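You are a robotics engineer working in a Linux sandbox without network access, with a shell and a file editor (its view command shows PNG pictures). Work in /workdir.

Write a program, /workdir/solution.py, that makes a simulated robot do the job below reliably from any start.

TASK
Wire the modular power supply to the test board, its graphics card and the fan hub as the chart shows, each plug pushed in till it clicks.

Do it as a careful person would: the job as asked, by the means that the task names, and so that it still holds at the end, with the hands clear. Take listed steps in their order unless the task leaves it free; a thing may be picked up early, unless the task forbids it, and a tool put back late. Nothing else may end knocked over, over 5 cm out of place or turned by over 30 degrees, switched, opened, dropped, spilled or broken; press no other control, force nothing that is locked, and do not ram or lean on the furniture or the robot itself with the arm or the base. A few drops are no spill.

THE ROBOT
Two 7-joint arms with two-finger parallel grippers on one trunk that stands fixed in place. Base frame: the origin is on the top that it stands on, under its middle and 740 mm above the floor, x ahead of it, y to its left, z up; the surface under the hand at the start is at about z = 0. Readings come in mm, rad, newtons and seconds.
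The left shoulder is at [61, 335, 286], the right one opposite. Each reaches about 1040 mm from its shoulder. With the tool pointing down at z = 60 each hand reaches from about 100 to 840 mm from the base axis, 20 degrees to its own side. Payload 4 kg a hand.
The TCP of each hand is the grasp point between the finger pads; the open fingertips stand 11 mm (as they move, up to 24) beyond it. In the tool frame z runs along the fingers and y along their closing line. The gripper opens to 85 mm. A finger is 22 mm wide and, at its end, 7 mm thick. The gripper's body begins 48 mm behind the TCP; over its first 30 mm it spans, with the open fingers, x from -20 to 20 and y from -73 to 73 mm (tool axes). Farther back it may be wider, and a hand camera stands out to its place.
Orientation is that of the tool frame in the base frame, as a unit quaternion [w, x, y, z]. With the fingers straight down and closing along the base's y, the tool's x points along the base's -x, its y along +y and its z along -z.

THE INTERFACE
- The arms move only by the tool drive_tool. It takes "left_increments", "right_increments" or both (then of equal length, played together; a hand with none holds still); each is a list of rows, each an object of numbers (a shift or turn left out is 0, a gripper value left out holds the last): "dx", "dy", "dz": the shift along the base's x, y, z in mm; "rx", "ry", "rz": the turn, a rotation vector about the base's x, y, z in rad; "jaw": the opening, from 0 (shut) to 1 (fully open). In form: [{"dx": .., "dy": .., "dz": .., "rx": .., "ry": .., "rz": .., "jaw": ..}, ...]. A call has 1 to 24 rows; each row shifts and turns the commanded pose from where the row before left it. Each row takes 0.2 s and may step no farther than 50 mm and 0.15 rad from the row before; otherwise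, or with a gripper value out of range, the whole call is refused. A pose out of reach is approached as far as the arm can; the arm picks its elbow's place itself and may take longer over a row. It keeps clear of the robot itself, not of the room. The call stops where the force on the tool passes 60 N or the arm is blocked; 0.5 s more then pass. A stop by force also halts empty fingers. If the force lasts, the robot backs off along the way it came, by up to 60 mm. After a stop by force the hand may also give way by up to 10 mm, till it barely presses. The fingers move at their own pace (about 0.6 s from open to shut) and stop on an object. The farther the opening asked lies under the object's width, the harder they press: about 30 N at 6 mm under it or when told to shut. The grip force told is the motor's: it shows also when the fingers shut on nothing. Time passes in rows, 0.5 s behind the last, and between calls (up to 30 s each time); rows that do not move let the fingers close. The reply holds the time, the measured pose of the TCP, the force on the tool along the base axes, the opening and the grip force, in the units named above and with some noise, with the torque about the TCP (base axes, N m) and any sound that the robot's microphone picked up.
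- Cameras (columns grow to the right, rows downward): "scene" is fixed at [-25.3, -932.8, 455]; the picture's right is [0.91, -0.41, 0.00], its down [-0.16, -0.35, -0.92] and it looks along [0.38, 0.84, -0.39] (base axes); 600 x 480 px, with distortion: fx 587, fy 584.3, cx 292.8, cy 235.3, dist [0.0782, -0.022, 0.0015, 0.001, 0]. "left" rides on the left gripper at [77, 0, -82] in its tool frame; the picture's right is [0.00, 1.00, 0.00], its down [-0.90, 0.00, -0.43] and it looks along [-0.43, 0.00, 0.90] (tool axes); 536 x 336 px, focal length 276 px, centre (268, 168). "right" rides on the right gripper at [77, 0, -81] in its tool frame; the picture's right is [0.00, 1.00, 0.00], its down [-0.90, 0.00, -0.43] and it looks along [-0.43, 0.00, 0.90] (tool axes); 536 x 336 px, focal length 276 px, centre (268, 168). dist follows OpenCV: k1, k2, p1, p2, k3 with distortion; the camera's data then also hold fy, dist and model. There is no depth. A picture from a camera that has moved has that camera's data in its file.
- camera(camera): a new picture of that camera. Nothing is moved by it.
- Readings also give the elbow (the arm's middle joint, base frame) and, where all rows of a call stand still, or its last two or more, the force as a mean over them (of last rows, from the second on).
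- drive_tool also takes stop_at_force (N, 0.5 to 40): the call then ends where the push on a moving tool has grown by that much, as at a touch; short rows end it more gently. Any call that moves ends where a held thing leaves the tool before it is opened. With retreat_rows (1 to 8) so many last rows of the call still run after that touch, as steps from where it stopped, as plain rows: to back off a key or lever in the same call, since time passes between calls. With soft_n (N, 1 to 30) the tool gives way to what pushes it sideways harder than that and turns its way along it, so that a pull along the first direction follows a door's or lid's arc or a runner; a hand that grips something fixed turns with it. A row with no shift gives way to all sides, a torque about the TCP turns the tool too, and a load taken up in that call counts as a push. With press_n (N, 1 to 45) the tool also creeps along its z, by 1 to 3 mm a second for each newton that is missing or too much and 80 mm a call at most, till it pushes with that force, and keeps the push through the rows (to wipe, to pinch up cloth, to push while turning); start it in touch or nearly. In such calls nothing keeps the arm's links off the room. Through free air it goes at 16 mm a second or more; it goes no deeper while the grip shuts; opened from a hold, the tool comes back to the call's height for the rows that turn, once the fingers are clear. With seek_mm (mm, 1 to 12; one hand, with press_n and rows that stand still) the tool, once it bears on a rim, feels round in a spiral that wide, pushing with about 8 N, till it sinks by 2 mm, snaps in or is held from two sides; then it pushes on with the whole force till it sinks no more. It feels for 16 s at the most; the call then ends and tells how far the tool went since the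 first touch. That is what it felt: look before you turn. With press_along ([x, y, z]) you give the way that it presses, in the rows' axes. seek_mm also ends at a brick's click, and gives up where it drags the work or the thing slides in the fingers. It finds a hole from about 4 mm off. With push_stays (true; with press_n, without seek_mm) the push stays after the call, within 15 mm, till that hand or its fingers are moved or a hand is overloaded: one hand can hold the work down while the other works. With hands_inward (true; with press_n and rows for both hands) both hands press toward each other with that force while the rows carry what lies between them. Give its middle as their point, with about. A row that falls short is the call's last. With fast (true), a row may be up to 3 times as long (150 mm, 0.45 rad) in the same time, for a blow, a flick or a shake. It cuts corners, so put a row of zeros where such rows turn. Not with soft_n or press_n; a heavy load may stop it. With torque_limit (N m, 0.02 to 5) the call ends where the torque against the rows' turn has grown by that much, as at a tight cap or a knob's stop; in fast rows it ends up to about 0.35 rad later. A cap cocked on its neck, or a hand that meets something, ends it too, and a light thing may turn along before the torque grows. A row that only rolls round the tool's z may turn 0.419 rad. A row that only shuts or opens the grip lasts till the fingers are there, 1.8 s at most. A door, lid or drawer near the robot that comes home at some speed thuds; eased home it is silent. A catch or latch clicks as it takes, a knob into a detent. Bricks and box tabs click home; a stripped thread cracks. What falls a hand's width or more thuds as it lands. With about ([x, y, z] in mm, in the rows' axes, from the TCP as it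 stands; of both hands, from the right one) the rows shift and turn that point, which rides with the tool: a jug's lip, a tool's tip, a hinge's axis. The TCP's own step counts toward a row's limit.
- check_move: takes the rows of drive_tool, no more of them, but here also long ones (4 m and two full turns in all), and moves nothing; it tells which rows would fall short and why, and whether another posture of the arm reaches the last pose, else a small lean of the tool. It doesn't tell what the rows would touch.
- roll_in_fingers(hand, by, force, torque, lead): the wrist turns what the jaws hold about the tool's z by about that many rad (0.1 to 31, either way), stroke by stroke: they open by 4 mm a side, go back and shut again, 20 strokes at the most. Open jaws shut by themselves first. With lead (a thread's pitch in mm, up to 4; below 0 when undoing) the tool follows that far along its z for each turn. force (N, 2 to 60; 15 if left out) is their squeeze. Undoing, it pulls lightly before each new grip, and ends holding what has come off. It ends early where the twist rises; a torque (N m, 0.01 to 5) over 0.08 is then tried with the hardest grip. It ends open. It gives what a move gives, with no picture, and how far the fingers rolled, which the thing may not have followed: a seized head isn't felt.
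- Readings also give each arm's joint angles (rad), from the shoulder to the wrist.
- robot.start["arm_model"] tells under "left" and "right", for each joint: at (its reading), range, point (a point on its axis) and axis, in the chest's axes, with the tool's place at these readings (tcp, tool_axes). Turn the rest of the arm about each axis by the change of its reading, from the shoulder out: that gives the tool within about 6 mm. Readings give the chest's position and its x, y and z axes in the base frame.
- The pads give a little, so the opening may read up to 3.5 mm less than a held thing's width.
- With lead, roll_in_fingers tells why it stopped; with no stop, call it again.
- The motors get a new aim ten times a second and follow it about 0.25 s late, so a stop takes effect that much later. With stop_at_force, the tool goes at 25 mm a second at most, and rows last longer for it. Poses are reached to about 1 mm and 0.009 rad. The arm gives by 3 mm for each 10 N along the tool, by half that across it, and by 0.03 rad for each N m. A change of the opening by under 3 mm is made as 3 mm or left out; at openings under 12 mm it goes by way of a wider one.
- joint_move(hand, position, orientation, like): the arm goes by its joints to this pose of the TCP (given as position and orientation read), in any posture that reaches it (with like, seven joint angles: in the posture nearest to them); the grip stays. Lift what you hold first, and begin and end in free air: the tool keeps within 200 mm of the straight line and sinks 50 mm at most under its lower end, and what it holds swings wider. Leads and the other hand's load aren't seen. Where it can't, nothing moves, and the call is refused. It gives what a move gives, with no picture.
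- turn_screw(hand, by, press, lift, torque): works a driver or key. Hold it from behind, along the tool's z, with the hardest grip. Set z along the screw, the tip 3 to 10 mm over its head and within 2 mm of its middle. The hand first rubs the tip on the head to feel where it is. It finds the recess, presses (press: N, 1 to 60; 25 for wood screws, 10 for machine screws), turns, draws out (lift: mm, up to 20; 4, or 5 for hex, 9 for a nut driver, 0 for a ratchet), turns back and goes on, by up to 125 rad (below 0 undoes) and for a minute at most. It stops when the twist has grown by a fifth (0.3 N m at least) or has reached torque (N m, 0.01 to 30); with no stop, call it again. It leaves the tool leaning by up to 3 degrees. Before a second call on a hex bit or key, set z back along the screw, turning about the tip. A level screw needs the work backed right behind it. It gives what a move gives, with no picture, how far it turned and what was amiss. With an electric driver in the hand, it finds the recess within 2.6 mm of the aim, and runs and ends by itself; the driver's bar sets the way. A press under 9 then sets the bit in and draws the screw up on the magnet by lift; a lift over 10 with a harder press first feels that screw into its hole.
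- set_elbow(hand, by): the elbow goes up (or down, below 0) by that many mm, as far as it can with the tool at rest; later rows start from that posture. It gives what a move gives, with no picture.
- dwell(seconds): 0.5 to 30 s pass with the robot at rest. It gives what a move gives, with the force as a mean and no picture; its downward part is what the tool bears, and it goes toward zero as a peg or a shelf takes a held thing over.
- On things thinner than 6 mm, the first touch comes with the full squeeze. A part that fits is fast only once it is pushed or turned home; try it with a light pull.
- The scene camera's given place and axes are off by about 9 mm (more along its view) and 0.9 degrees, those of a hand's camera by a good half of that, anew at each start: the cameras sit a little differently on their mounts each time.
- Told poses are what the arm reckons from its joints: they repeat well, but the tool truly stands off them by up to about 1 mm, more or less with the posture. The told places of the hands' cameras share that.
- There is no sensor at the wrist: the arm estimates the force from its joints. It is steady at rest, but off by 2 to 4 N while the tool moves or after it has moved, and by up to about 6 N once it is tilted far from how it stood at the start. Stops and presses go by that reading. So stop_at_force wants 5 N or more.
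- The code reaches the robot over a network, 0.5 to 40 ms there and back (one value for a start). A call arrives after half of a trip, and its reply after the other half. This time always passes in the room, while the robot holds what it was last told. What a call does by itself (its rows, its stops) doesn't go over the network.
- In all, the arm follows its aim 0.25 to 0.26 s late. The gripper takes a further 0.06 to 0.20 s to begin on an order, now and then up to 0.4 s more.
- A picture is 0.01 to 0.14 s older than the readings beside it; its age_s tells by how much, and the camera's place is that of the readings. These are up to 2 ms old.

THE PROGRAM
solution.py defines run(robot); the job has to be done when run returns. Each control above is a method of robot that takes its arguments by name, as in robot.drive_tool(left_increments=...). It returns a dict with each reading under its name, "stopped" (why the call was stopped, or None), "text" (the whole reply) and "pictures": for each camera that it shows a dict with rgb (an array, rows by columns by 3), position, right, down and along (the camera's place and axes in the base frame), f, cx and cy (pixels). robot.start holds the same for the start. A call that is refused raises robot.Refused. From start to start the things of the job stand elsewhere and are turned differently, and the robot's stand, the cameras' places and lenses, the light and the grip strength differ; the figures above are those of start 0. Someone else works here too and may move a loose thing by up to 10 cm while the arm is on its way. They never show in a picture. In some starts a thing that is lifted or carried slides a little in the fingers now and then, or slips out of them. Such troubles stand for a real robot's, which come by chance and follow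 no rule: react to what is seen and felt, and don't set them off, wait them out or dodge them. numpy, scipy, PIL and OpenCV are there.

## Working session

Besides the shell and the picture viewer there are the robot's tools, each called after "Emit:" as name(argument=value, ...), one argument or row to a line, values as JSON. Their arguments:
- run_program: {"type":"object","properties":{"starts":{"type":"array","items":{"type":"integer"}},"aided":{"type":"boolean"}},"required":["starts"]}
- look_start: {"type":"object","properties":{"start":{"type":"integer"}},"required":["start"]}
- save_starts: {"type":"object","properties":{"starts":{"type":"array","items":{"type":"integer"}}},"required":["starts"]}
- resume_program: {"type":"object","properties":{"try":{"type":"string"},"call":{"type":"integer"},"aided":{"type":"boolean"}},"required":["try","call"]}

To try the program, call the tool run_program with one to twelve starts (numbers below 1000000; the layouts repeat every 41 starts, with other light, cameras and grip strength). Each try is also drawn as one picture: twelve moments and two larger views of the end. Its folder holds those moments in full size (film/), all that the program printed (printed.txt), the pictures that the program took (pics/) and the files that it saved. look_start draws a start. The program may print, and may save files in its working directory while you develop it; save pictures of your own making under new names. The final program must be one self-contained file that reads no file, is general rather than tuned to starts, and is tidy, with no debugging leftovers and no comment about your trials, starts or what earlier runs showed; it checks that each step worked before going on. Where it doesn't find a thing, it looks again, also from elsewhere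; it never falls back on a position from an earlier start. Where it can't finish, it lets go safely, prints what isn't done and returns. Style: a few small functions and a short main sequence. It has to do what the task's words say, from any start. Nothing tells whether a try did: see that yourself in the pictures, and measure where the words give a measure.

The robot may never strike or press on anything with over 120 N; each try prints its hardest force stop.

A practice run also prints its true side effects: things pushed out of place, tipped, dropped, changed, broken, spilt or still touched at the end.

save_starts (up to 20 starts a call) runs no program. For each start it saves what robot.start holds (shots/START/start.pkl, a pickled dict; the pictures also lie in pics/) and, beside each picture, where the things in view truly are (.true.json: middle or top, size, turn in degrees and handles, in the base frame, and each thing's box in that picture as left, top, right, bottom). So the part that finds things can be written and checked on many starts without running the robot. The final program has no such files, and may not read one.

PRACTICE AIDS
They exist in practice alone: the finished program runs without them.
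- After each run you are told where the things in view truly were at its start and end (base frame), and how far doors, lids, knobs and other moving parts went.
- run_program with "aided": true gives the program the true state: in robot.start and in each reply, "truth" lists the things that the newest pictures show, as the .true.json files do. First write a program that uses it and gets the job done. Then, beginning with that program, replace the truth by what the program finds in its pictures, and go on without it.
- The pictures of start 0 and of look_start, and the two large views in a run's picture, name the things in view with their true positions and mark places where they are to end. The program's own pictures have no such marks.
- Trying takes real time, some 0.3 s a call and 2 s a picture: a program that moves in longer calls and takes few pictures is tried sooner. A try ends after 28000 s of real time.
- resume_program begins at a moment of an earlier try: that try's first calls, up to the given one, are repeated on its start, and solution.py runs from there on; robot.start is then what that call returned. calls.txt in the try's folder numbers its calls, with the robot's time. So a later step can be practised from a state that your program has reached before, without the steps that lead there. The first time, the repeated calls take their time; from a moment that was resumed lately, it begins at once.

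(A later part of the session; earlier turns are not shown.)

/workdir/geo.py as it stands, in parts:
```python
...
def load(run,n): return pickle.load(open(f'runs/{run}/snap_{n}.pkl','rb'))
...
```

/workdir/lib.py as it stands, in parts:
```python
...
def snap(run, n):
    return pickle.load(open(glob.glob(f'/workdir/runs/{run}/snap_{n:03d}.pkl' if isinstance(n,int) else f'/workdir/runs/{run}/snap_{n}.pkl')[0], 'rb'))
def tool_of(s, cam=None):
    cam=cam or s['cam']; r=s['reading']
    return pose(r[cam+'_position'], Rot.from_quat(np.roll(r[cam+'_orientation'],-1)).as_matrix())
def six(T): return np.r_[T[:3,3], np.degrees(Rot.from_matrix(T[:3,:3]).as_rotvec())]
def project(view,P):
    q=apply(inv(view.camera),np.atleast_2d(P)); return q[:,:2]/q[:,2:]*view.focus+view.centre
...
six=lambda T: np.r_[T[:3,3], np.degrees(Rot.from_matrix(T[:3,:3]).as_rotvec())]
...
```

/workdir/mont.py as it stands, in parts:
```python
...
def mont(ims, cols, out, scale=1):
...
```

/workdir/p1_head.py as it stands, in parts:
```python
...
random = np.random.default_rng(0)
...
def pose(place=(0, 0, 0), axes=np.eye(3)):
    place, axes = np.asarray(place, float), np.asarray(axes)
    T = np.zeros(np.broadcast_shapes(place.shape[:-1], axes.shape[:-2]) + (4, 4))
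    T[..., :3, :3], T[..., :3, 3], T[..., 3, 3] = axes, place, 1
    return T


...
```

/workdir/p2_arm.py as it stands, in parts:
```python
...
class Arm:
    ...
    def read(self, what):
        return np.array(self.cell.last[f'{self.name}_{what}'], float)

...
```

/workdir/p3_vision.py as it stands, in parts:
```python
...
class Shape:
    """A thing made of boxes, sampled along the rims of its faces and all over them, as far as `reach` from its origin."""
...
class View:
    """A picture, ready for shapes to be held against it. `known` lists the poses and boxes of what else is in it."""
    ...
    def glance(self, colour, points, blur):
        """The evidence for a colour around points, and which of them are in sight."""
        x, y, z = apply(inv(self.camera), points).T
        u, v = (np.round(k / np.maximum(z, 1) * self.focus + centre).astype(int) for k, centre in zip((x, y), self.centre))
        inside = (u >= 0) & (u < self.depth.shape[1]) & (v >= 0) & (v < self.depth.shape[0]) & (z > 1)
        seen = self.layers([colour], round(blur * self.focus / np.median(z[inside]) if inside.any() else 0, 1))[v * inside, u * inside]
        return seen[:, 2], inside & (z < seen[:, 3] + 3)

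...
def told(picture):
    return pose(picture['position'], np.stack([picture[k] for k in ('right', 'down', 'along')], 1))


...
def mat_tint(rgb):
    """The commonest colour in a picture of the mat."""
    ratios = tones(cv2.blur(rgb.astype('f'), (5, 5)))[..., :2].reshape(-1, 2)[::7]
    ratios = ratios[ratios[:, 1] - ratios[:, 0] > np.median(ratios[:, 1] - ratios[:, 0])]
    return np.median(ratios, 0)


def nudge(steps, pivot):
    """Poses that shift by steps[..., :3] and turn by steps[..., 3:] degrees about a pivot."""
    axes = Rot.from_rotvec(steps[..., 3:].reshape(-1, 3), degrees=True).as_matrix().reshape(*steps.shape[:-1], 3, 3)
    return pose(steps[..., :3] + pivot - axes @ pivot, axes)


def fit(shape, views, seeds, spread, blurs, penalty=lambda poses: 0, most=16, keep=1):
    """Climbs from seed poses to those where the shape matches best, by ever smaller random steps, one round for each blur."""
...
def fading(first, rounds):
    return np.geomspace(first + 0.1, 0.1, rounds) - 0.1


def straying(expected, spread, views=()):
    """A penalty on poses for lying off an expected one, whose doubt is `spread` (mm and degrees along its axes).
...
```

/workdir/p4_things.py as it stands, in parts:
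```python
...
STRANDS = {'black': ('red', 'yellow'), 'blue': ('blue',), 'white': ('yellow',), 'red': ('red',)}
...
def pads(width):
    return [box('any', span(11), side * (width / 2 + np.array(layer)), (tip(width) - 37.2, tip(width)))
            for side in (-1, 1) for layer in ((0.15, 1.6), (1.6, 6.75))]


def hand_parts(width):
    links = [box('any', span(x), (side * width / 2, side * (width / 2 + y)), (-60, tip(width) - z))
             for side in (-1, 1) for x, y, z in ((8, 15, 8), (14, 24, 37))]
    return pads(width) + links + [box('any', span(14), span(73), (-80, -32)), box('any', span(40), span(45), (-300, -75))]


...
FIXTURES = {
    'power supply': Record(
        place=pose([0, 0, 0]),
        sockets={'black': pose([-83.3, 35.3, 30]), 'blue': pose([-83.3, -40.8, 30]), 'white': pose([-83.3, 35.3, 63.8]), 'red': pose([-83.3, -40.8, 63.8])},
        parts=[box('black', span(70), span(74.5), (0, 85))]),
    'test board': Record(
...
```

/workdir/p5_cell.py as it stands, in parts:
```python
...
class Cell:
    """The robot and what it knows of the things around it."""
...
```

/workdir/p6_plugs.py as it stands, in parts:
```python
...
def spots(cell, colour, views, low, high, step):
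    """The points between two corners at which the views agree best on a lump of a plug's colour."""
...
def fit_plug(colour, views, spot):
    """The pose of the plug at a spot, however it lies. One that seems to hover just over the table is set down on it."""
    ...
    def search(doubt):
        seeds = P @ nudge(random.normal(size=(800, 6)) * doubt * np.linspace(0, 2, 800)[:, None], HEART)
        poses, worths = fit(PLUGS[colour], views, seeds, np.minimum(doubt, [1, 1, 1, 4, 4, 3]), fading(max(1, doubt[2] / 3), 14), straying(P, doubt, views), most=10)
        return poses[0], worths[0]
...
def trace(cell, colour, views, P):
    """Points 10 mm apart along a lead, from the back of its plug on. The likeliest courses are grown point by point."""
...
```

View /workdir/v/a.png

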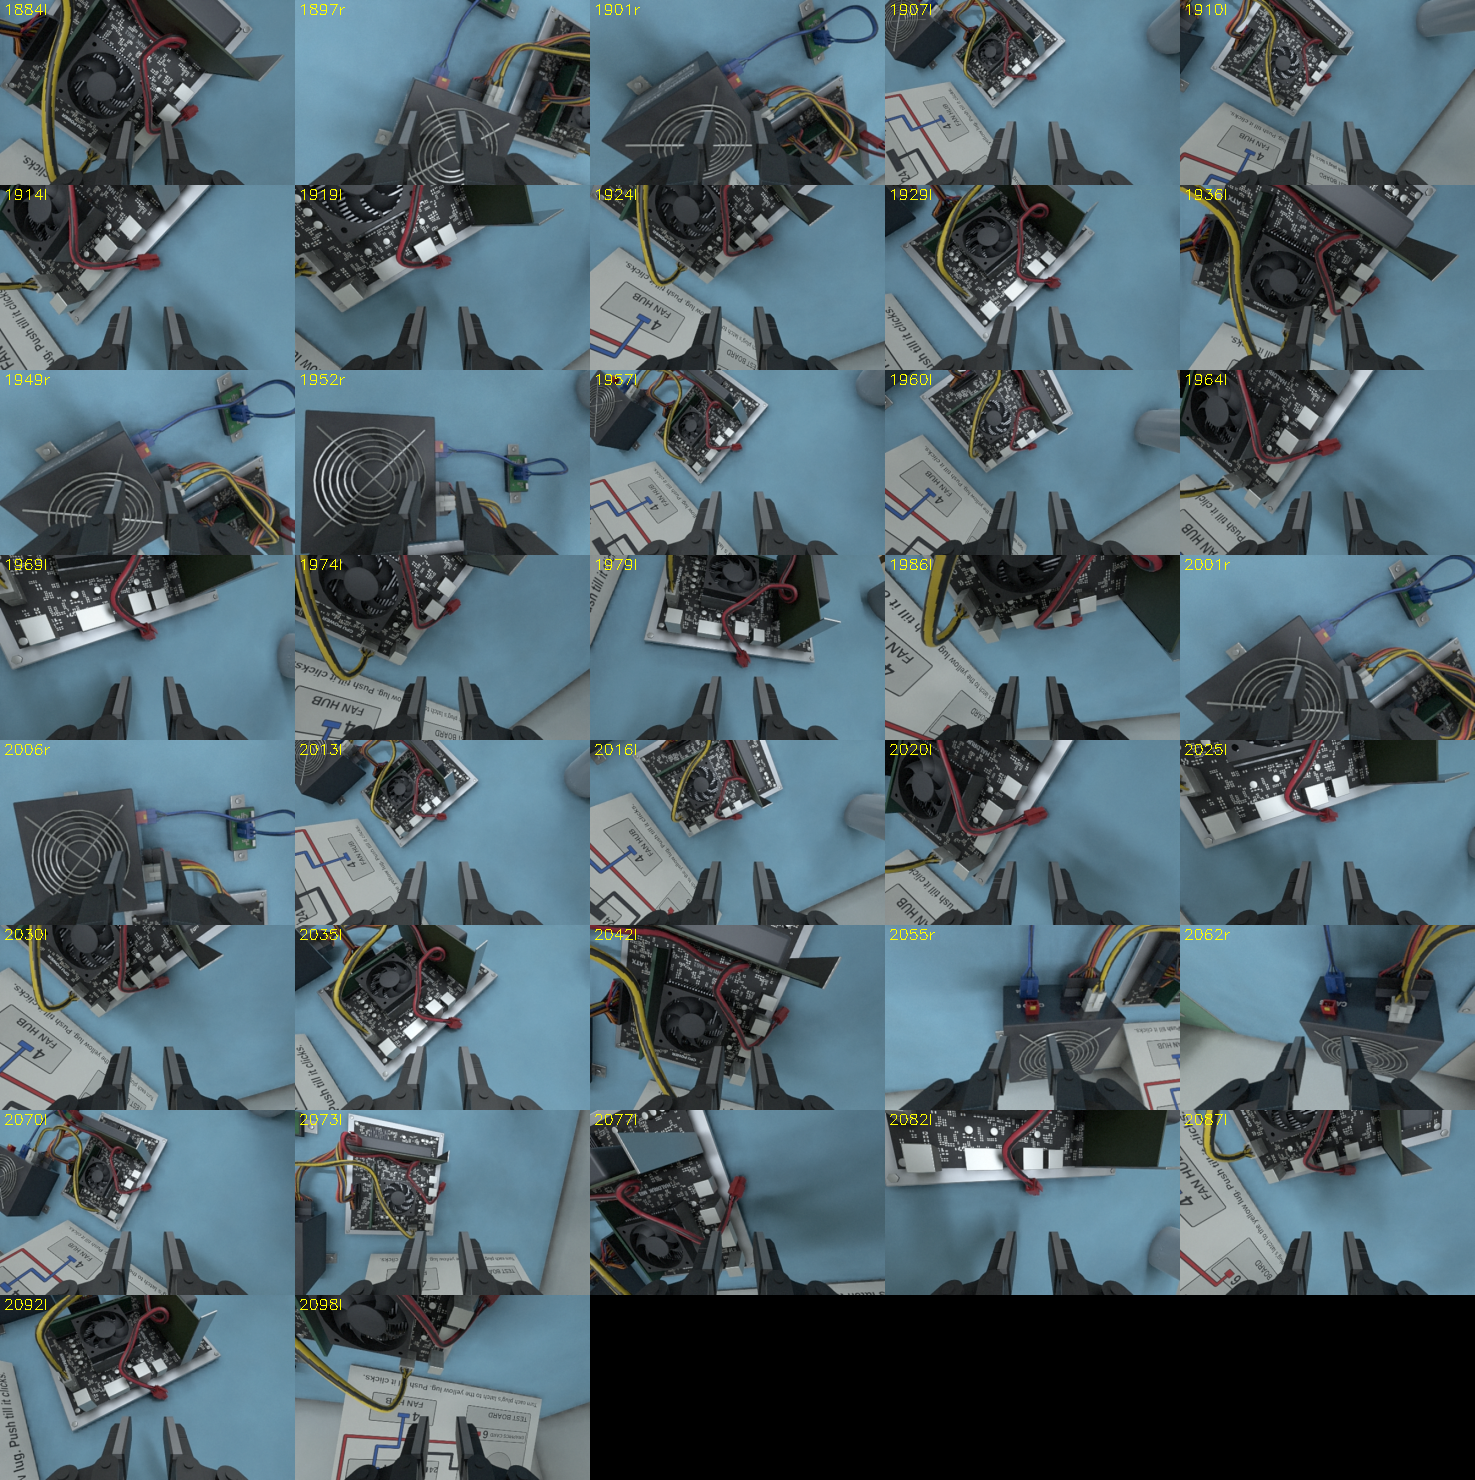

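```bash
cd /workdir && cat > lib2.py <<'EOF'
exec(open('/workdir/lib.py').read())
import json,re,os
from PIL import Image
_s=snap('054_start330',0); L0={}
for _n in range(6):
    _s=snap('054_start330',_n); L0[_s['cam']]=inv(tool_of(_s))@told(_s['pic'])
def pic(run,n):
    f=glob.glob(f'/workdir/runs/{run}/pics/{n:03d}_[lr]*.png')[0]; d=json.load(open(f[:-3]+'json')); d['rgb']=np.array(Image.open(f).convert('RGB')); return d,('left' if 'left' in f else 'right')
def setup(run,psu):
    cf=f'/workdir/runs/{run}/cal.pkl'
    if not os.path.exists(cf):
        ns=sorted({int(re.search(r'pics/(\d+)_',f).group(1)) for f in glob.glob(f'runs/{run}/pics/*.png')})[1:7]; cal={}
        for cam in ('left','right'):
            ps=[p for p,c in map(lambda n:pic(run,n),ns) if c==cam]; tint=np.median([mat_tint(p['rgb']) for p in ps],0)
            seeds=nudge(random.normal(size=(3000,6))*[6,6,9,0,0,0],np.zeros(3))
            F,_=fit(Shape(pads(85.3),2),[View(p,L0[cam],tint) for p in ps],seeds,[1,1,1,.2,.2,.2],fading(2.5,40),straying(pose(),[6,6,6,.4,.4,.4]),most=40)
            cal[cam]=(inv(L0[cam])@inv(F[0])@L0[cam],tint)
        pickle.dump(cal,open(cf,'wb'))
    cal=pickle.load(open(cf,'rb')); bench=pose([psu[0],psu[1],0])
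    cell=Cell.__new__(Cell); cell.things={n:(bench@f.place,f.parts) for n,f in FIXTURES.items()}; cell.seated={}; cell.keep_out=[]
    def view(n,w=21):
        p,cam=pic(run,n); return View(p,told(p)@cal[cam][0],cal[cam][1],[*cell.things.values(),*cell.seated.values(),(told(p)@inv(L0[cam]),hand_parts(w))])
    return cell,view
def overlay(V,Ls,cols=3,sc=1):
    ims=[]
    for v in V:
        im=(255*(v.picture['rgb']/255.)**0.75).astype(np.uint8).copy()
        for l,c in zip(Ls,((0,255,0),(255,255,0),(0,255,255),(255,0,255))):
            for p in project(v,l): cv2.circle(im,tuple(int(k) for k in np.clip(p,-1e4,1e4)),2,c,-1)
        ims.append(cv2.resize(im,None,fx=sc,fy=sc,interpolation=cv2.INTER_AREA))
    mont(ims,cols,'v/a.png')
EOF
cat > t112.py <<'EOF'
exec(open('/workdir/lib2.py').read())
cell,view=setup('055_start421',(512,-142.5))
for ns in ([1914,1919,1924,1929],[2020,2025,2030,2035],[2077,2082,2087,2092]):
    V=[view(n) for n in ns]
    sp=spots(cell,'red',V[:2],(280,130,4),(420,260,50),3)[0]; P=fit_plug('red',V[:2],sp)[1]; print(six(P))
    Ls=[trace(cell,'red',V[:2],P),trace(cell,'red',V,P)]
    for l in Ls: print(l.round().astype(int).tolist())
    print(np.array([np.where(*v.glance(STRANDS['red'],Ls[1],2)[::-1],np.nan) for v in V]).round(1))
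    pickle.dump(P,open(f'P{ns[0]}.pkl','wb'))
overlay(V+[view(2098),view(2073)],Ls)
EOF
python3 t112.py
```

```text
[357.7  183.89  11.07 -62.51 -21.42 143.44]
[[372, 174, 27], [377, 171, 35], [381, 169, 43], [384, 165, 52], [387, 160, 60], [390, 154, 68], [392, 149, 76], [393, 143, 84], [393, 139, 93], [391, 135, 102], [388, 132, 112], [386, 128, 121]]
[[372, 174, 26], [377, 172, 34], [383, 168, 42], [387, 163, 49], [392, 156, 55], [394, 148, 60], [392, 139, 65], [387, 133, 71], [380, 128, 76], [373, 123, 80], [366, 117, 85], [360, 111, 90]]
[[ 0.2  0.3  0.4  0.3  0.2  0.3 -0.1 -1.  -1.  -1.  -1.   nan]
 [ nan  nan  nan -0.1  0.1  0.1  0.5  0.5  0.2  0.1 -0.  -0.2]
 [ nan  nan  nan -0.5  0.   0.3  0.4  0.3  0.2  0.1  0.1  0.2]
 [ 0.4  0.3  0.4  0.3  0.1 -0.2  0.6  0.4  0.5  0.6  0.6  0.6]]
[357.65 184.1   11.15 -63.44 -22.56 143.1 ]
[[370, 174, 28], [373, 172, 37], [375, 171, 47], [376, 170, 56], [377, 168, 66], [377, 166, 76], [377, 164, 86], [379, 162, 95], [382, 159, 105], [385, 157, 114], [388, 154, 123], [391, 152, 132]]
[[371, 175, 27], [376, 172, 35], [381, 169, 43], [387, 164, 50], [391, 156, 55], [393, 149, 61], [393, 142, 68], [390, 136, 76], [385, 130, 83], [377, 129, 89], [370, 127, 94], [362, 124, 100]]
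[[ 0.3  0.3  0.4  0.3  0.2  0.3 -0.6 -1.  -1.  -1.  -1.  -1. ]
 [ 0.2 -0.   nan -0.   0.1 -0.4  0.3  0.4  0.  -0.1 -1.   nan]
 [ nan  nan  nan -0.4  0.2  0.4  0.2 -0.5 -0.9 -0.   0.5  0.3]
 [ 0.3  0.4  0.5  0.5 -0.2 -0.   0.6 -0.5 -1.  -0.4  0.6  0.5]]
[357.9  183.69  11.31 -66.06 -24.15 142.53]
[[371, 174, 27], [375, 172, 36], [378, 172, 46], [379, 171, 56], [381, 171, 66], [384, 172, 75], [387, 172, 85], [390, 171, 94], [394, 169, 103], [398, 168, 112], [402, 166, 121], [406, 164, 130]]
[[371, 174, 27], [377, 171, 35], [382, 170, 44], [386, 167, 52], [391, 164, 60], [395, 161, 69], [399, 160, 78], [400, 161, 88], [399, 163, 98], [398, 167, 107], [397, 170, 116], [395, 173, 126]]
[[ 0.4  0.4  0.2 -0.2  nan  nan  nan  nan  nan  nan  nan  nan]
 [ 0.2  0.  -0.1 -0.   0.1  0.2  0.2  0.2  0.1  0.5 -0.7 -1. ]
 [ nan  nan  nan -1.  -1.  -1.  -1.  -1.  -1.  -1.  -1.  -1. ]
 [ 0.2  0.4  0.4  0.3  0.2  0.2  0.6  0.6  0.5  0.4  0.3  0.3]]
```

View /workdir/v/a.png

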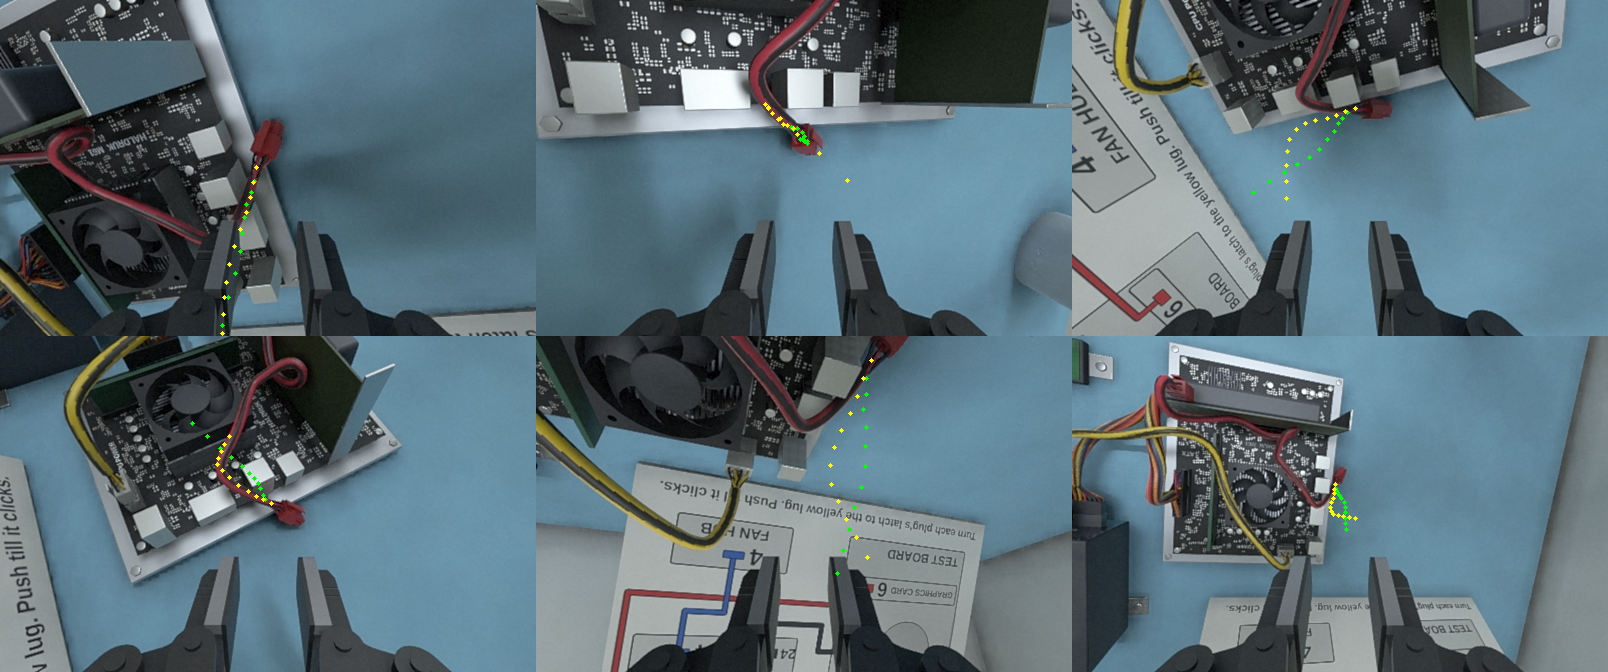

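```bash
cd /workdir && ls && wc -l p*.py && cat p1_head.py p2_arm.py
```

```text
P1914.pkl
P2020.pkl
P2077.pkl
__pycache__
at.sh
b.sh
bak
base.py
bylayout.pkl
cal012.pkl
cal1.py
cal10r.npy
cal2.py
chk.py
dbg.py
ds49.pkl
ds68.pkl
e.py
e1.py
e2.py
e3.py
e4.py
e5.py
e50.py
e51.py
e52.py
e_close.py
e_safe.py
e_survey.py
e_tr.py
e_tr2.py
ed.py
f.sh
final.sh
fix012.pkl
g2.py
geo.py
lay.py
layout.pkl
lg.sh
lg2.sh
lib.py
lib2.py
ls1.sh
mk.sh
mkr.py
mks.py
mkx.py
mky.py
mont.py
motion.py
mp.py
ms.py
o1.txt
o2.txt
o40.txt
o43.txt
old
old1
old2
old3
ov.py
p1_head.py
p2_arm.py
p3_vision.py
p4_things.py
p5_cell.py
p6_plugs.py
p7_plan.py
p8_act.py
pics
r50.pkl
runs
seats.pkl
seg.sh
shots
sift.pkl
solution.py
st1.py
st2.py
st3.py
st4.py
st5.py
start0
sub.py
t1.py
t10.py
t100.py
t101.py
t102.py
t103.py
t104.py
t105.py
t106.py
t107.py
t108.py
t109.py
t11.py
t110.py
t111.py
t112.py
t12.py
t13.py
t14.py
t15.py
t16.py
t17.py
t18.py
t19.py
t2.py
t20.py
t21.py
t22.py
t23.py
t24.py
t25.py
t26.py
t27.py
t28.py
t29.py
t3.py
t30.py
t31.py
t32.py
t33.py
t34.py
t35.py
t36.py
t37.py
t38.py
t39.py
t4.py
t40.py
t41.py
t42.py
t43.py
t44.py
t45.py
t46.py
t47.py
t48.py
t49.py
t5.py
t50.py
t51.py
t52.py
t53.py
t54.py
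t55.py
t56.py
t57.py
t58.py
t59.py
t6.py
t60.py
t61.py
t62.py
t63.py
t64.py
t65.py
t66.py
t67.py
t68.py
t69.py
t7.py
t70.py
t71.py
t72.py
t79.py
t8.py
t80.py
t81.py
t82.py
t83.py
t84.py
t85.py
t86.py
t87.py
t9.py
t90.py
t91.py
t92.py
t93.py
t94.py
t95.py
t96.py
t_col.py
v
v1.py
w_040_start132.pkl
w_040_start144.pkl
x1.py
x2.py
x3.py
x4.py
xf.py
xl.py
xr.py
y0.py
y1.py
   89 p1_head.py
  282 p2_arm.py
  190 p3_vision.py
   75 p4_things.py
  121 p5_cell.py
  134 p6_plugs.py
  331 p7_plan.py
  443 p8_act.py
 1665 total
"""Wires the modular power supply to the test board, its graphics card and the fan hub.

Lengths are in mm. A plug's frame has x along its nose, z towards its latch and its origin on the front of its body.
A socket's frame is that of the plug seated in it.
"""
import itertools
from contextlib import suppress
from types import SimpleNamespace as Record

import cv2
import numpy as np
from numpy.linalg import inv, norm
from scipy.optimize import least_squares
from scipy.spatial.transform import Rotation as Rot

random = np.random.default_rng(0)
UP = (0, 0, 1)


class Trouble(Exception):
    """A step did not work out."""


# ---------------------------------------------------------------- geometry

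def turn(axes, *degrees):
    angles = np.stack(np.broadcast_arrays(*degrees), -1)
    return Rot.from_euler(axes, angles.reshape(-1, len(axes)), degrees=True).as_matrix().reshape(*angles.shape[:-1], 3, 3)


def pose(place=(0, 0, 0), axes=np.eye(3)):
    place, axes = np.asarray(place, float), np.asarray(axes)
    T = np.zeros(np.broadcast_shapes(place.shape[:-1], axes.shape[:-2]) + (4, 4))
    T[..., :3, :3], T[..., :3, 3], T[..., 3, 3] = axes, place, 1
    return T


def apply(T, points):
    """Points (n, 3) carried by one pose or by a stack of poses."""
    points = np.asarray(points, float)
    return points @ np.swapaxes(T[..., :3, :3], -1, -2) + (T[..., :3, 3] if points.ndim == 1 else T[..., None, :3, 3])


def unit(v):
    return v / (norm(v, axis=-1, keepdims=True) + 1e-9)


def raised(T, by):
    return pose([0, 0, by]) @ T


def change(A, B):
    """Shift and rotation vector from pose A to pose B."""
    return B[:3, 3] - A[:3, 3], Rot.from_matrix(B[:3, :3] @ A[:3, :3].T).as_rotvec()


def between(*poses):
    """Poses in short steps from the first pose (left out) through the others."""
    path = []
    for A, B in zip(poses, poses[1:]):
        move, spin = change(A, B)
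        n = int(max(1, np.ceil(norm(move) / 130), np.ceil(norm(spin) / 0.6)))
        path += [pose(A[:3, 3] + move * k / n, Rot.from_rotvec(spin * k / n).as_matrix() @ A[:3, :3]) for k in range(1, n + 1)]
    return path


def box_gap(points, low, high):
    """Signed distance from points to a box."""
    out = np.maximum(low - points, points - high)
    return norm(np.maximum(out, 0), axis=-1) + np.minimum(out.max(-1), 0)


def angle(A, B):
    """The angles between the axes of poses, in rad."""
    return np.arccos(np.clip(((A[..., :3, :3] * B[..., :3, :3]).sum((-1, -2)) - 1) / 2, -1, 1))


def pointing(place, way):
    """A pose with x along a way and y level."""
    side = unit(np.cross(UP, way))
    return pose(place, np.c_[way, side, np.cross(way, side)])


def ahead(by):
    return pose([by, 0, 0])


def back(by):
    return pose([0, 0, -by])


# ---------------------------------------------------------------- arms

LIMITS = np.array([[-2.9, 2.9], [-2.19, 2.19], [-2.9, 2.9], [0.04, 2.53], [-3.05, 3.05], [-2.04, 2.04], [-3.05, 3.05]])
UPPER, FORE, HAND = 421.0, 314.5, 309.5
HAND_BALLS = np.array([[0, 0, -70, 25], [0, 48, -66, 20], [0, -48, -66, 20], [0, 32, -34, 17], [0, -32, -34, 17], [0, 0, -110, 40],
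                       [0, 0, -160, 46], [0, 0, -230, 46], [0, 0, -310, 55], [83, 0, -94, 20], [55, 25, -160, 22], [55, -25, -160, 22]], float)
RADII = np.r_[55, 55, 68, 88, 50, 45, HAND_BALLS[:, 3]]
BLOCKED = 100
OVER_LEADS = 190


def tip(width):
    """How far the fingertips stand beyond the TCP at an opening."""
    return 11.1 + 0.93 * (np.sqrt(57.15 ** 2 - (width / 2 - 4.8) ** 2) - 43)


def crowding(gaps, wanted):
    """A cost for gaps that are smaller than wanted, and a far higher one for overlaps."""
    return 6 * np.clip(1 - gaps / wanted, 0, 1) ** 2 + BLOCKED * (gaps < 0) * (1 - gaps / 20)


def behind(wrists):
    return np.maximum(60 - wrists[..., 0], 0) / 8


class Arm:
    def __init__(self, cell, name):
        self.cell, self.name = cell, name
        self.side = 1 if name == 'left' else -1
        self.shoulder = np.array([60., 330 * self.side, 286])
        self.signs = np.array([-self.side, 1, self.side, 1, self.side, 1, self.side])
        self.lens, self.tint, self.rest = inv(self.tool) @ told(cell.last['pictures'][name]), np.zeros(2), self.joints
        self.grip = self.snag = None

    def read(self, what):
        return np.array(self.cell.last[f'{self.name}_{what}'], float)

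    @property
    def tool(self):
        return pose(self.read('position'), Rot.from_quat(np.roll(self.read('orientation'), -1)).as_matrix())

    @property
    def joints(self):
        return self.read('joint angles')

    @property
    def width(self):
        return float(self.read('width'))

    @property
    def fingers(self):
        return [(0, side * (self.width / 2 + 4), tip(self.width) - z) for side in (-1, 1) for z in (8, 30)]

    @property
    def force(self):
        return self.read('contact_force')

    @property
    def plug(self):
        return self.tool @ inv(self.grip.pose)

    @property
    def other(self):
        return self.cell.right if self.side > 0 else self.cell.left

    def forward(self, q):
        """Tool poses and the middles of the balls that stand for the arm, at joint angles (n, 7)."""
        q = np.atleast_2d(q) * self.signs
        upper = Rot.from_euler('ZYZ', q[:, :3]).as_matrix()
        fore = upper @ Rot.from_euler('Y', q[:, 3:4]).as_matrix()
        hand = fore @ Rot.from_euler('ZYZ', q[:, 4:]).as_matrix() * [-1, -1, 1]
        elbow = self.shoulder + UPPER * upper[:, :, 2]
        T = pose(elbow + FORE * fore[:, :, 2] + HAND * hand[:, :, 2], hand)
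        links = [self.shoulder + k * UPPER * upper[:, :, 2] for k in (0.3, 0.55, 0.8, 1)] + [elbow + k * FORE * fore[:, :, 2] for k in (0.3, 0.65)]
        return T, np.concatenate([np.stack(links, 1), apply(T, HAND_BALLS[:, :3])], 1)

    def postures(self, T):
        """Joint angles that put the tool at T, for many places of the elbow; stretched out where T is too far."""
        wrist = apply(T, [0, 0, -HAND])
        way, reach = unit(wrist - self.shoulder), np.clip(norm(wrist - self.shoulder), 150, UPPER + FORE - 0.01)
        near = (UPPER ** 2 - FORE ** 2 + reach ** 2) / (2 * reach)
        up, swing = unit([0, 0, 1.] - way * way[2]), np.radians(np.arange(-80, 81, 8))[:, None]
        elbow = near * way + np.sqrt(max(UPPER ** 2 - near ** 2, 1)) * (np.cos(swing) * up + np.sin(swing) * np.cross(way, up))
        upper, fore = unit(elbow), unit(reach * way - elbow)
        hinge = unit(np.cross(upper, fore))
        first = Rot.from_matrix(np.stack([np.cross(hinge, upper), hinge, upper], -1)).as_euler('ZYZ')
        last = Rot.from_matrix(np.stack([np.cross(hinge, fore), hinge, fore], 1) @ T[:3, :3] * [-1, -1, 1]).as_euler('ZYZ')
        bend = np.arccos(np.clip((upper * fore).sum(1), -1, 1))
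        both = lambda angles: (angles, angles * [1, -1, 1] + [np.pi, 0, np.pi])
        q = np.vstack([np.c_[a, bend, b] for a in both(first) for b in both(last)]) * self.signs
        return (q + np.pi) % (2 * np.pi) - np.pi

    def from_pedestal(self, points):
        return box_gap(points, self.shoulder - [20, 20, 286], self.shoulder + 20) - 45

    def room(self, points, others=None):
        """The distance from points to the things around and to the other arm (at joint angles `others`)."""
        (tool,), (balls,) = self.other.forward(self.other.joints if others is None else others)
        gaps = norm(points[..., None, :] - np.r_[balls, apply(tool, self.other.fingers)], axis=-1) - np.r_[RADII, [12] * 4]
        return np.min([self.cell.clearance(points), gaps.min(-1), self.other.from_pedestal(points)], 0)

    def cost(self, q, others=None):
        """How badly postures near the joints' limits and whatever the arm could touch."""
        balls = self.forward(q)[1]
        room = np.minimum(q - LIMITS[:, 0], LIMITS[:, 1] - q)
        wound_up = np.maximum(np.abs(q[:, 2] - q[:, 0]) - 2.8, 0)  # To get there, the forearm would swing round behind the shoulder.
        cost = crowding(room - 0.06, 0.25).sum(1) + BLOCKED * (q[:, 3] < 0.3) + (707 - balls[:, 3, 2]) / 400 + behind(balls[:, 14]) + 15 * wound_up
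        gaps = self.room(balls, others)
        gaps[:, 5:] = np.minimum(gaps[:, 5:], self.from_pedestal(balls[:, 5:]) - 20)
        return cost + crowding(gaps - RADII, np.where(RADII > 44, 60, 20)).sum(1)

    def stretch(self, wrists):
        """A cost for places of the wrist that are too near the shoulder, too far from it or behind it."""
        return crowding(230 - np.abs(norm(wrists - self.shoulder, axis=-1) - 490), 60) + behind(wrists)

    def roughly(self, poses):
        """A quick stand-in for the cost of many tool poses that leaves the arm's postures out."""
        balls = apply(poses, HAND_BALLS[:, :3])
        way = balls[:, 8] - self.shoulder
        gaps = np.min([self.cell.clearance(balls), self.from_pedestal(balls) - 20, self.other.from_pedestal(balls)], 0)
        return (self.stretch(balls[:, 8]) + crowding(gaps - HAND_BALLS[:, 3], 20).sum(1)
                + 4 * np.clip(-(unit(unit(way) - [0, 0, 1.5]) * poses[:, :3, 2]).sum(1), 0, 1))

    def plan(self, path, start=None, others=(None,)):
        """The cheapest chain of postures along tool poses, running on from the joint angles `start` if given.

        `others` tells where the other arm stands at each pose; its last entry holds for the remaining ones."""
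        last, total, trail = (self.joints if start is None else start)[None], np.zeros(1), []
        for k, T in enumerate(path):
            q = self.postures(T)
            jump = np.abs(q[:, None] - last[None])
            swerve = jump[..., 1] * np.maximum(jump[..., 0], jump[..., 2]) + jump[..., 4] * jump[..., 5]
            rough = 20 * swerve ** 2 + BLOCKED * ((jump.max(2) > 1.3) | (swerve > 0.45))
            through = total + 0.3 * (jump ** 2).sum(2) + rough * (start is not None or k > 0)
            trail.append((q, through.argmin(1)))
            cost = self.cost(q, others[min(k, len(others) - 1)])
            total, last = through.min(1) + np.where(cost < BLOCKED, cost / np.sqrt(len(path)), cost), q
        k, chain = total.argmin(), []
        for q, back in reversed(trail):
            chain.insert(0, q[k])
            k = back[k]
        return total.min(), chain

    def move_joints(self, T, q):
        """Goes to a pose and posture close by, and back again if it is held back. Tells whether the tool got there.

        Where that is refused, or near a place where a lead may catch the empty hand, it feels its way straight towards the pose."""
        before, reply = self.tool, None
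        if self.grip or self.snag is None or norm(change(before, self.snag)[0]) > 200:
            self.snag = None
            with suppress(Trouble):
                reply = self.cell.call('joint_move', hand=self.name, position=T[:3, 3].tolist(), like=q.tolist(),
                                       orientation=np.roll(Rot.from_matrix(T[:3, :3]).as_quat(), 1).tolist())
        if (reply or self.shift(between(before, T)[0], force=16))['stopped'] or norm(self.force) > 18:
            self.snag = self.tool
            self.shift(before)
            raise Trouble(f'the {self.name} arm was held back')
        return norm(change(self.tool, T)[0]) < 20

    def follow(self, *goals, then=()):
        """Carries a plug along straight lines through the tool poses `goals`, in postures from which the poses `then` can follow."""
        path = between(self.tool, *goals)
        for k, T in enumerate(path):
            cost, chain = self.plan(path[k:] + list(then), self.joints)
            if cost >= BLOCKED or not self.move_joints(T, chain[0]):
                raise Trouble(f'no free way for the {self.name} arm')

    def above(self, q):
        """A posture near q with the hand drawn back and its fingers lifted over the leads."""
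        (T,), _ = self.forward(q)
        lift = OVER_LEADS - apply(T, [0, 0, 24.])[2]
        T = raised(T @ back(lift / 3), 0.75 * lift)
        wrist = apply(T, [0, 0, -HAND]) - self.shoulder
        near = self.postures(pose(unit(wrist) * min(0, 700 - norm(wrist))) @ T)
        return q if lift < 30 else near[np.argmin(norm(near - q, axis=1) + self.cost(near) / 20)]

    def way_to(self, q, detour):
        """Postures in short steps along a free way for the empty hand to the posture q, or None. The search begins with a random detour of that size."""
        def costs(postures):
            tools = self.forward(postures)[0]
            tips, astray = self.room(apply(tools, self.fingers)).min(1), np.maximum(tools[:, 2, 3] - 600, 0) + np.maximum(50 - tools[:, 0, 3], 0)
            return self.cost(postures) + 20 * np.clip(1 - tips / 110, 0, 2) ** 2 + BLOCKED * (tips < 16) + astray / 25
        way = np.array([self.joints, *np.linspace(self.above(self.joints), self.above(q), 3) + detour * random.normal(size=(3, 7)), q])
        ends, share = costs(way[[0, -1]]).max(), np.linspace(0, 1, 12)[1:, None, None]
        for tries, doubt in enumerate((0, 0.2, 0.4, 0.3, 0.15, 0.8, 0.5, 0.3, 0.2, 1.2, 0.8, 0.5, 0.3, 0.2, 0.1)):
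            n = 50 if doubt else 1
            ways = way + random.normal(size=(n, 5, 7)) * np.linspace(0, doubt, n)[:, None, None] * [[0], [0.6], [1], [0.6], [0]]
            legs = np.diff(ways, axis=1)
            along = costs((ways[:, None, :-1] + legs[:, None] * share).reshape(-1, 7)).reshape(n, -1)
            best = np.argmin(along.mean(1) + along.max(1) / 4 + 2 * norm(legs, axis=2).sum(1))
            way = ways[best]
            if along[best].max() < ends + 3 + 3 * tries:
                return [step for a, b in itertools.pairwise(way) for step in np.linspace(a, b, int(np.abs(b - a).max() / 0.8) + 2)[1:]]

    def reach(self, goal, q):
        """Brings the empty hand to a goal and posture. Where the arm does not go as planned, the way is planned anew."""
        for way in filter(None, (self.way_to(q, detour) for detour in (0, 0, 0, 0, 0.15, 0.3, 0.45))):
            for step in way:
                if min(np.abs(step - end).max() for end in (self.joints, q)) > 0.12:
                    if not self.move_joints(self.forward(step)[0][0], step) or np.abs(step - self.joints).max() > 0.45:
                        break
            else:
                if self.move_joints(goal, q):
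                    return
        raise Trouble(f'the {self.name} arm did not get there')

    def safest(self, *goals):
        """The goal at which the arm stays clearest of things if it picks its posture itself. The earlier ones are preferred."""
        postures = np.array([min(self.postures(T), key=lambda q: norm(q - self.joints)) for T in goals])
        return goals[np.argmin(self.cost(postures) + np.linspace(0, 10, len(goals)))]

    def withdraw(self, height=OVER_LEADS):
        """Draws the open hand back and up from among the leads, never sideways, giving way to any lead that catches on it."""
        self.shift(self.safest(self.tool @ back(60), raised(self.tool @ back(35), 30), self.tool @ back(25)), force=12)
        for force in (12, 12, 12, 12, 12, 12, 22, 32, 40):
            lift = height - apply(self.tool, [0, 0, 24.])[2]
            if lift < 30:
                break
            goals = [T @ pose(axes=turn('y', lean)) for lean in (0, -15, 15, -30, 30, -45, 45) for T in (raised(self.tool @ back(lift / 3), 0.75 * lift), raised(self.tool, lift))]
            if self.shift(self.safest(*goals), force=force)['stopped']:
                self.shift(pose(30 * unit(self.force * [1, 1, 0.3] + random.normal(size=3))) @ self.tool, force=12)

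    def retire(self):
        """Brings the empty hand to its waiting place."""
        for _ in range(3):
            try:
                if np.abs(self.joints - self.rest).max() > 0.25:
                    self.reach(self.forward(self.rest)[0][0], self.rest)
                return
            except Trouble:
                self.withdraw(min(self.tool[2, 3] + 70, 350))
        raise Trouble(f'the {self.name} arm did not get out of the way')

    def drive(self, rows, **options):
        return self.cell.call('drive_tool', **{self.name + '_increments': rows}, **options)

    def jog(self, move, n, **options):
        self.drive([dict(zip(('dx', 'dy', 'dz'), (move / n).tolist()))] * n, **options)

    def shift(self, goal, step=25., force=20):
        """A short straight move that ends early if it meets that force."""
        move, spin = change(self.tool, goal)
        n = int(np.clip(np.ceil(max(norm(move) / step, norm(spin) / 0.1)), 1, 24))
        return self.drive([dict(zip(('dx', 'dy', 'dz', 'rx', 'ry', 'rz'), (np.r_[move, spin] / n).tolist()))] * n, stop_at_force=force)

    def ease(self, goal):
        """Moves gently to a goal close by. Tells whether the tool got there."""
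        for force in (8, 14):
            if not self.shift(goal, 3, force)['stopped']:
                break
        return norm(change(self.tool, goal)[0]) < 3

    def jaws(self, width):
        self.drive([{'jaw': float(np.clip(width / 85, 0, 1))}])
        return self.width

    def see(self):
        picture = self.cell.robot.camera(camera=self.name)['pictures'][self.name]
        return View(picture, self.tool @ self.lens, self.tint, self.cell.known())

    def look(self, points, distance, way, unlike=()):
        """Takes a picture of one or more points from about that distance and direction, and from elsewhere than the views `unlike`."""
        n, way, points = 1500, unit(np.array(way, float)), np.atleast_2d(points)
        target = points.mean(0)
        ways = unit(way + random.normal(size=(n, 3)) * np.linspace(0, 0.7, n)[:, None])
        eyes = target + ways * distance * random.uniform(1, 1.4, (n, 1))
        right = unit(np.cross(random.normal(size=(n, 3)), ways))
        poses = pose(eyes, np.stack([right, np.cross(right, ways), -ways], -1) @ turn('x', -6)) @ inv(self.lens)
        costs = 10 * norm(ways - way, axis=1) + 10 * norm(eyes - target, axis=1) / distance + norm(poses - self.tool, axis=1)[:, :2].sum(1)
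        costs += BLOCKED * (self.room(apply(poses, self.fingers)).min(1) < 45)
        costs += 30 * np.mean([self.cell.hidden(point, eyes, self.other) for point in points], 0)
        for view in unlike:
            costs += 20 * np.clip(1 - norm(ways - unit(view.camera[:3, 3] - target), axis=1) / 0.7, 0, 1)
        options = [(costs[k], poses[k], *self.plan([poses[k]])) for k in np.argsort(costs + self.roughly(poses))[:50]]
        for cost, T, effort, (q,) in sorted(options, key=lambda option: option[0] + option[2])[:4]:
            if cost + effort < BLOCKED:
                with suppress(Trouble):
                    self.reach(T, q)
                    return self.see()
        raise Trouble(f'the {self.name} hand cannot look there')
```

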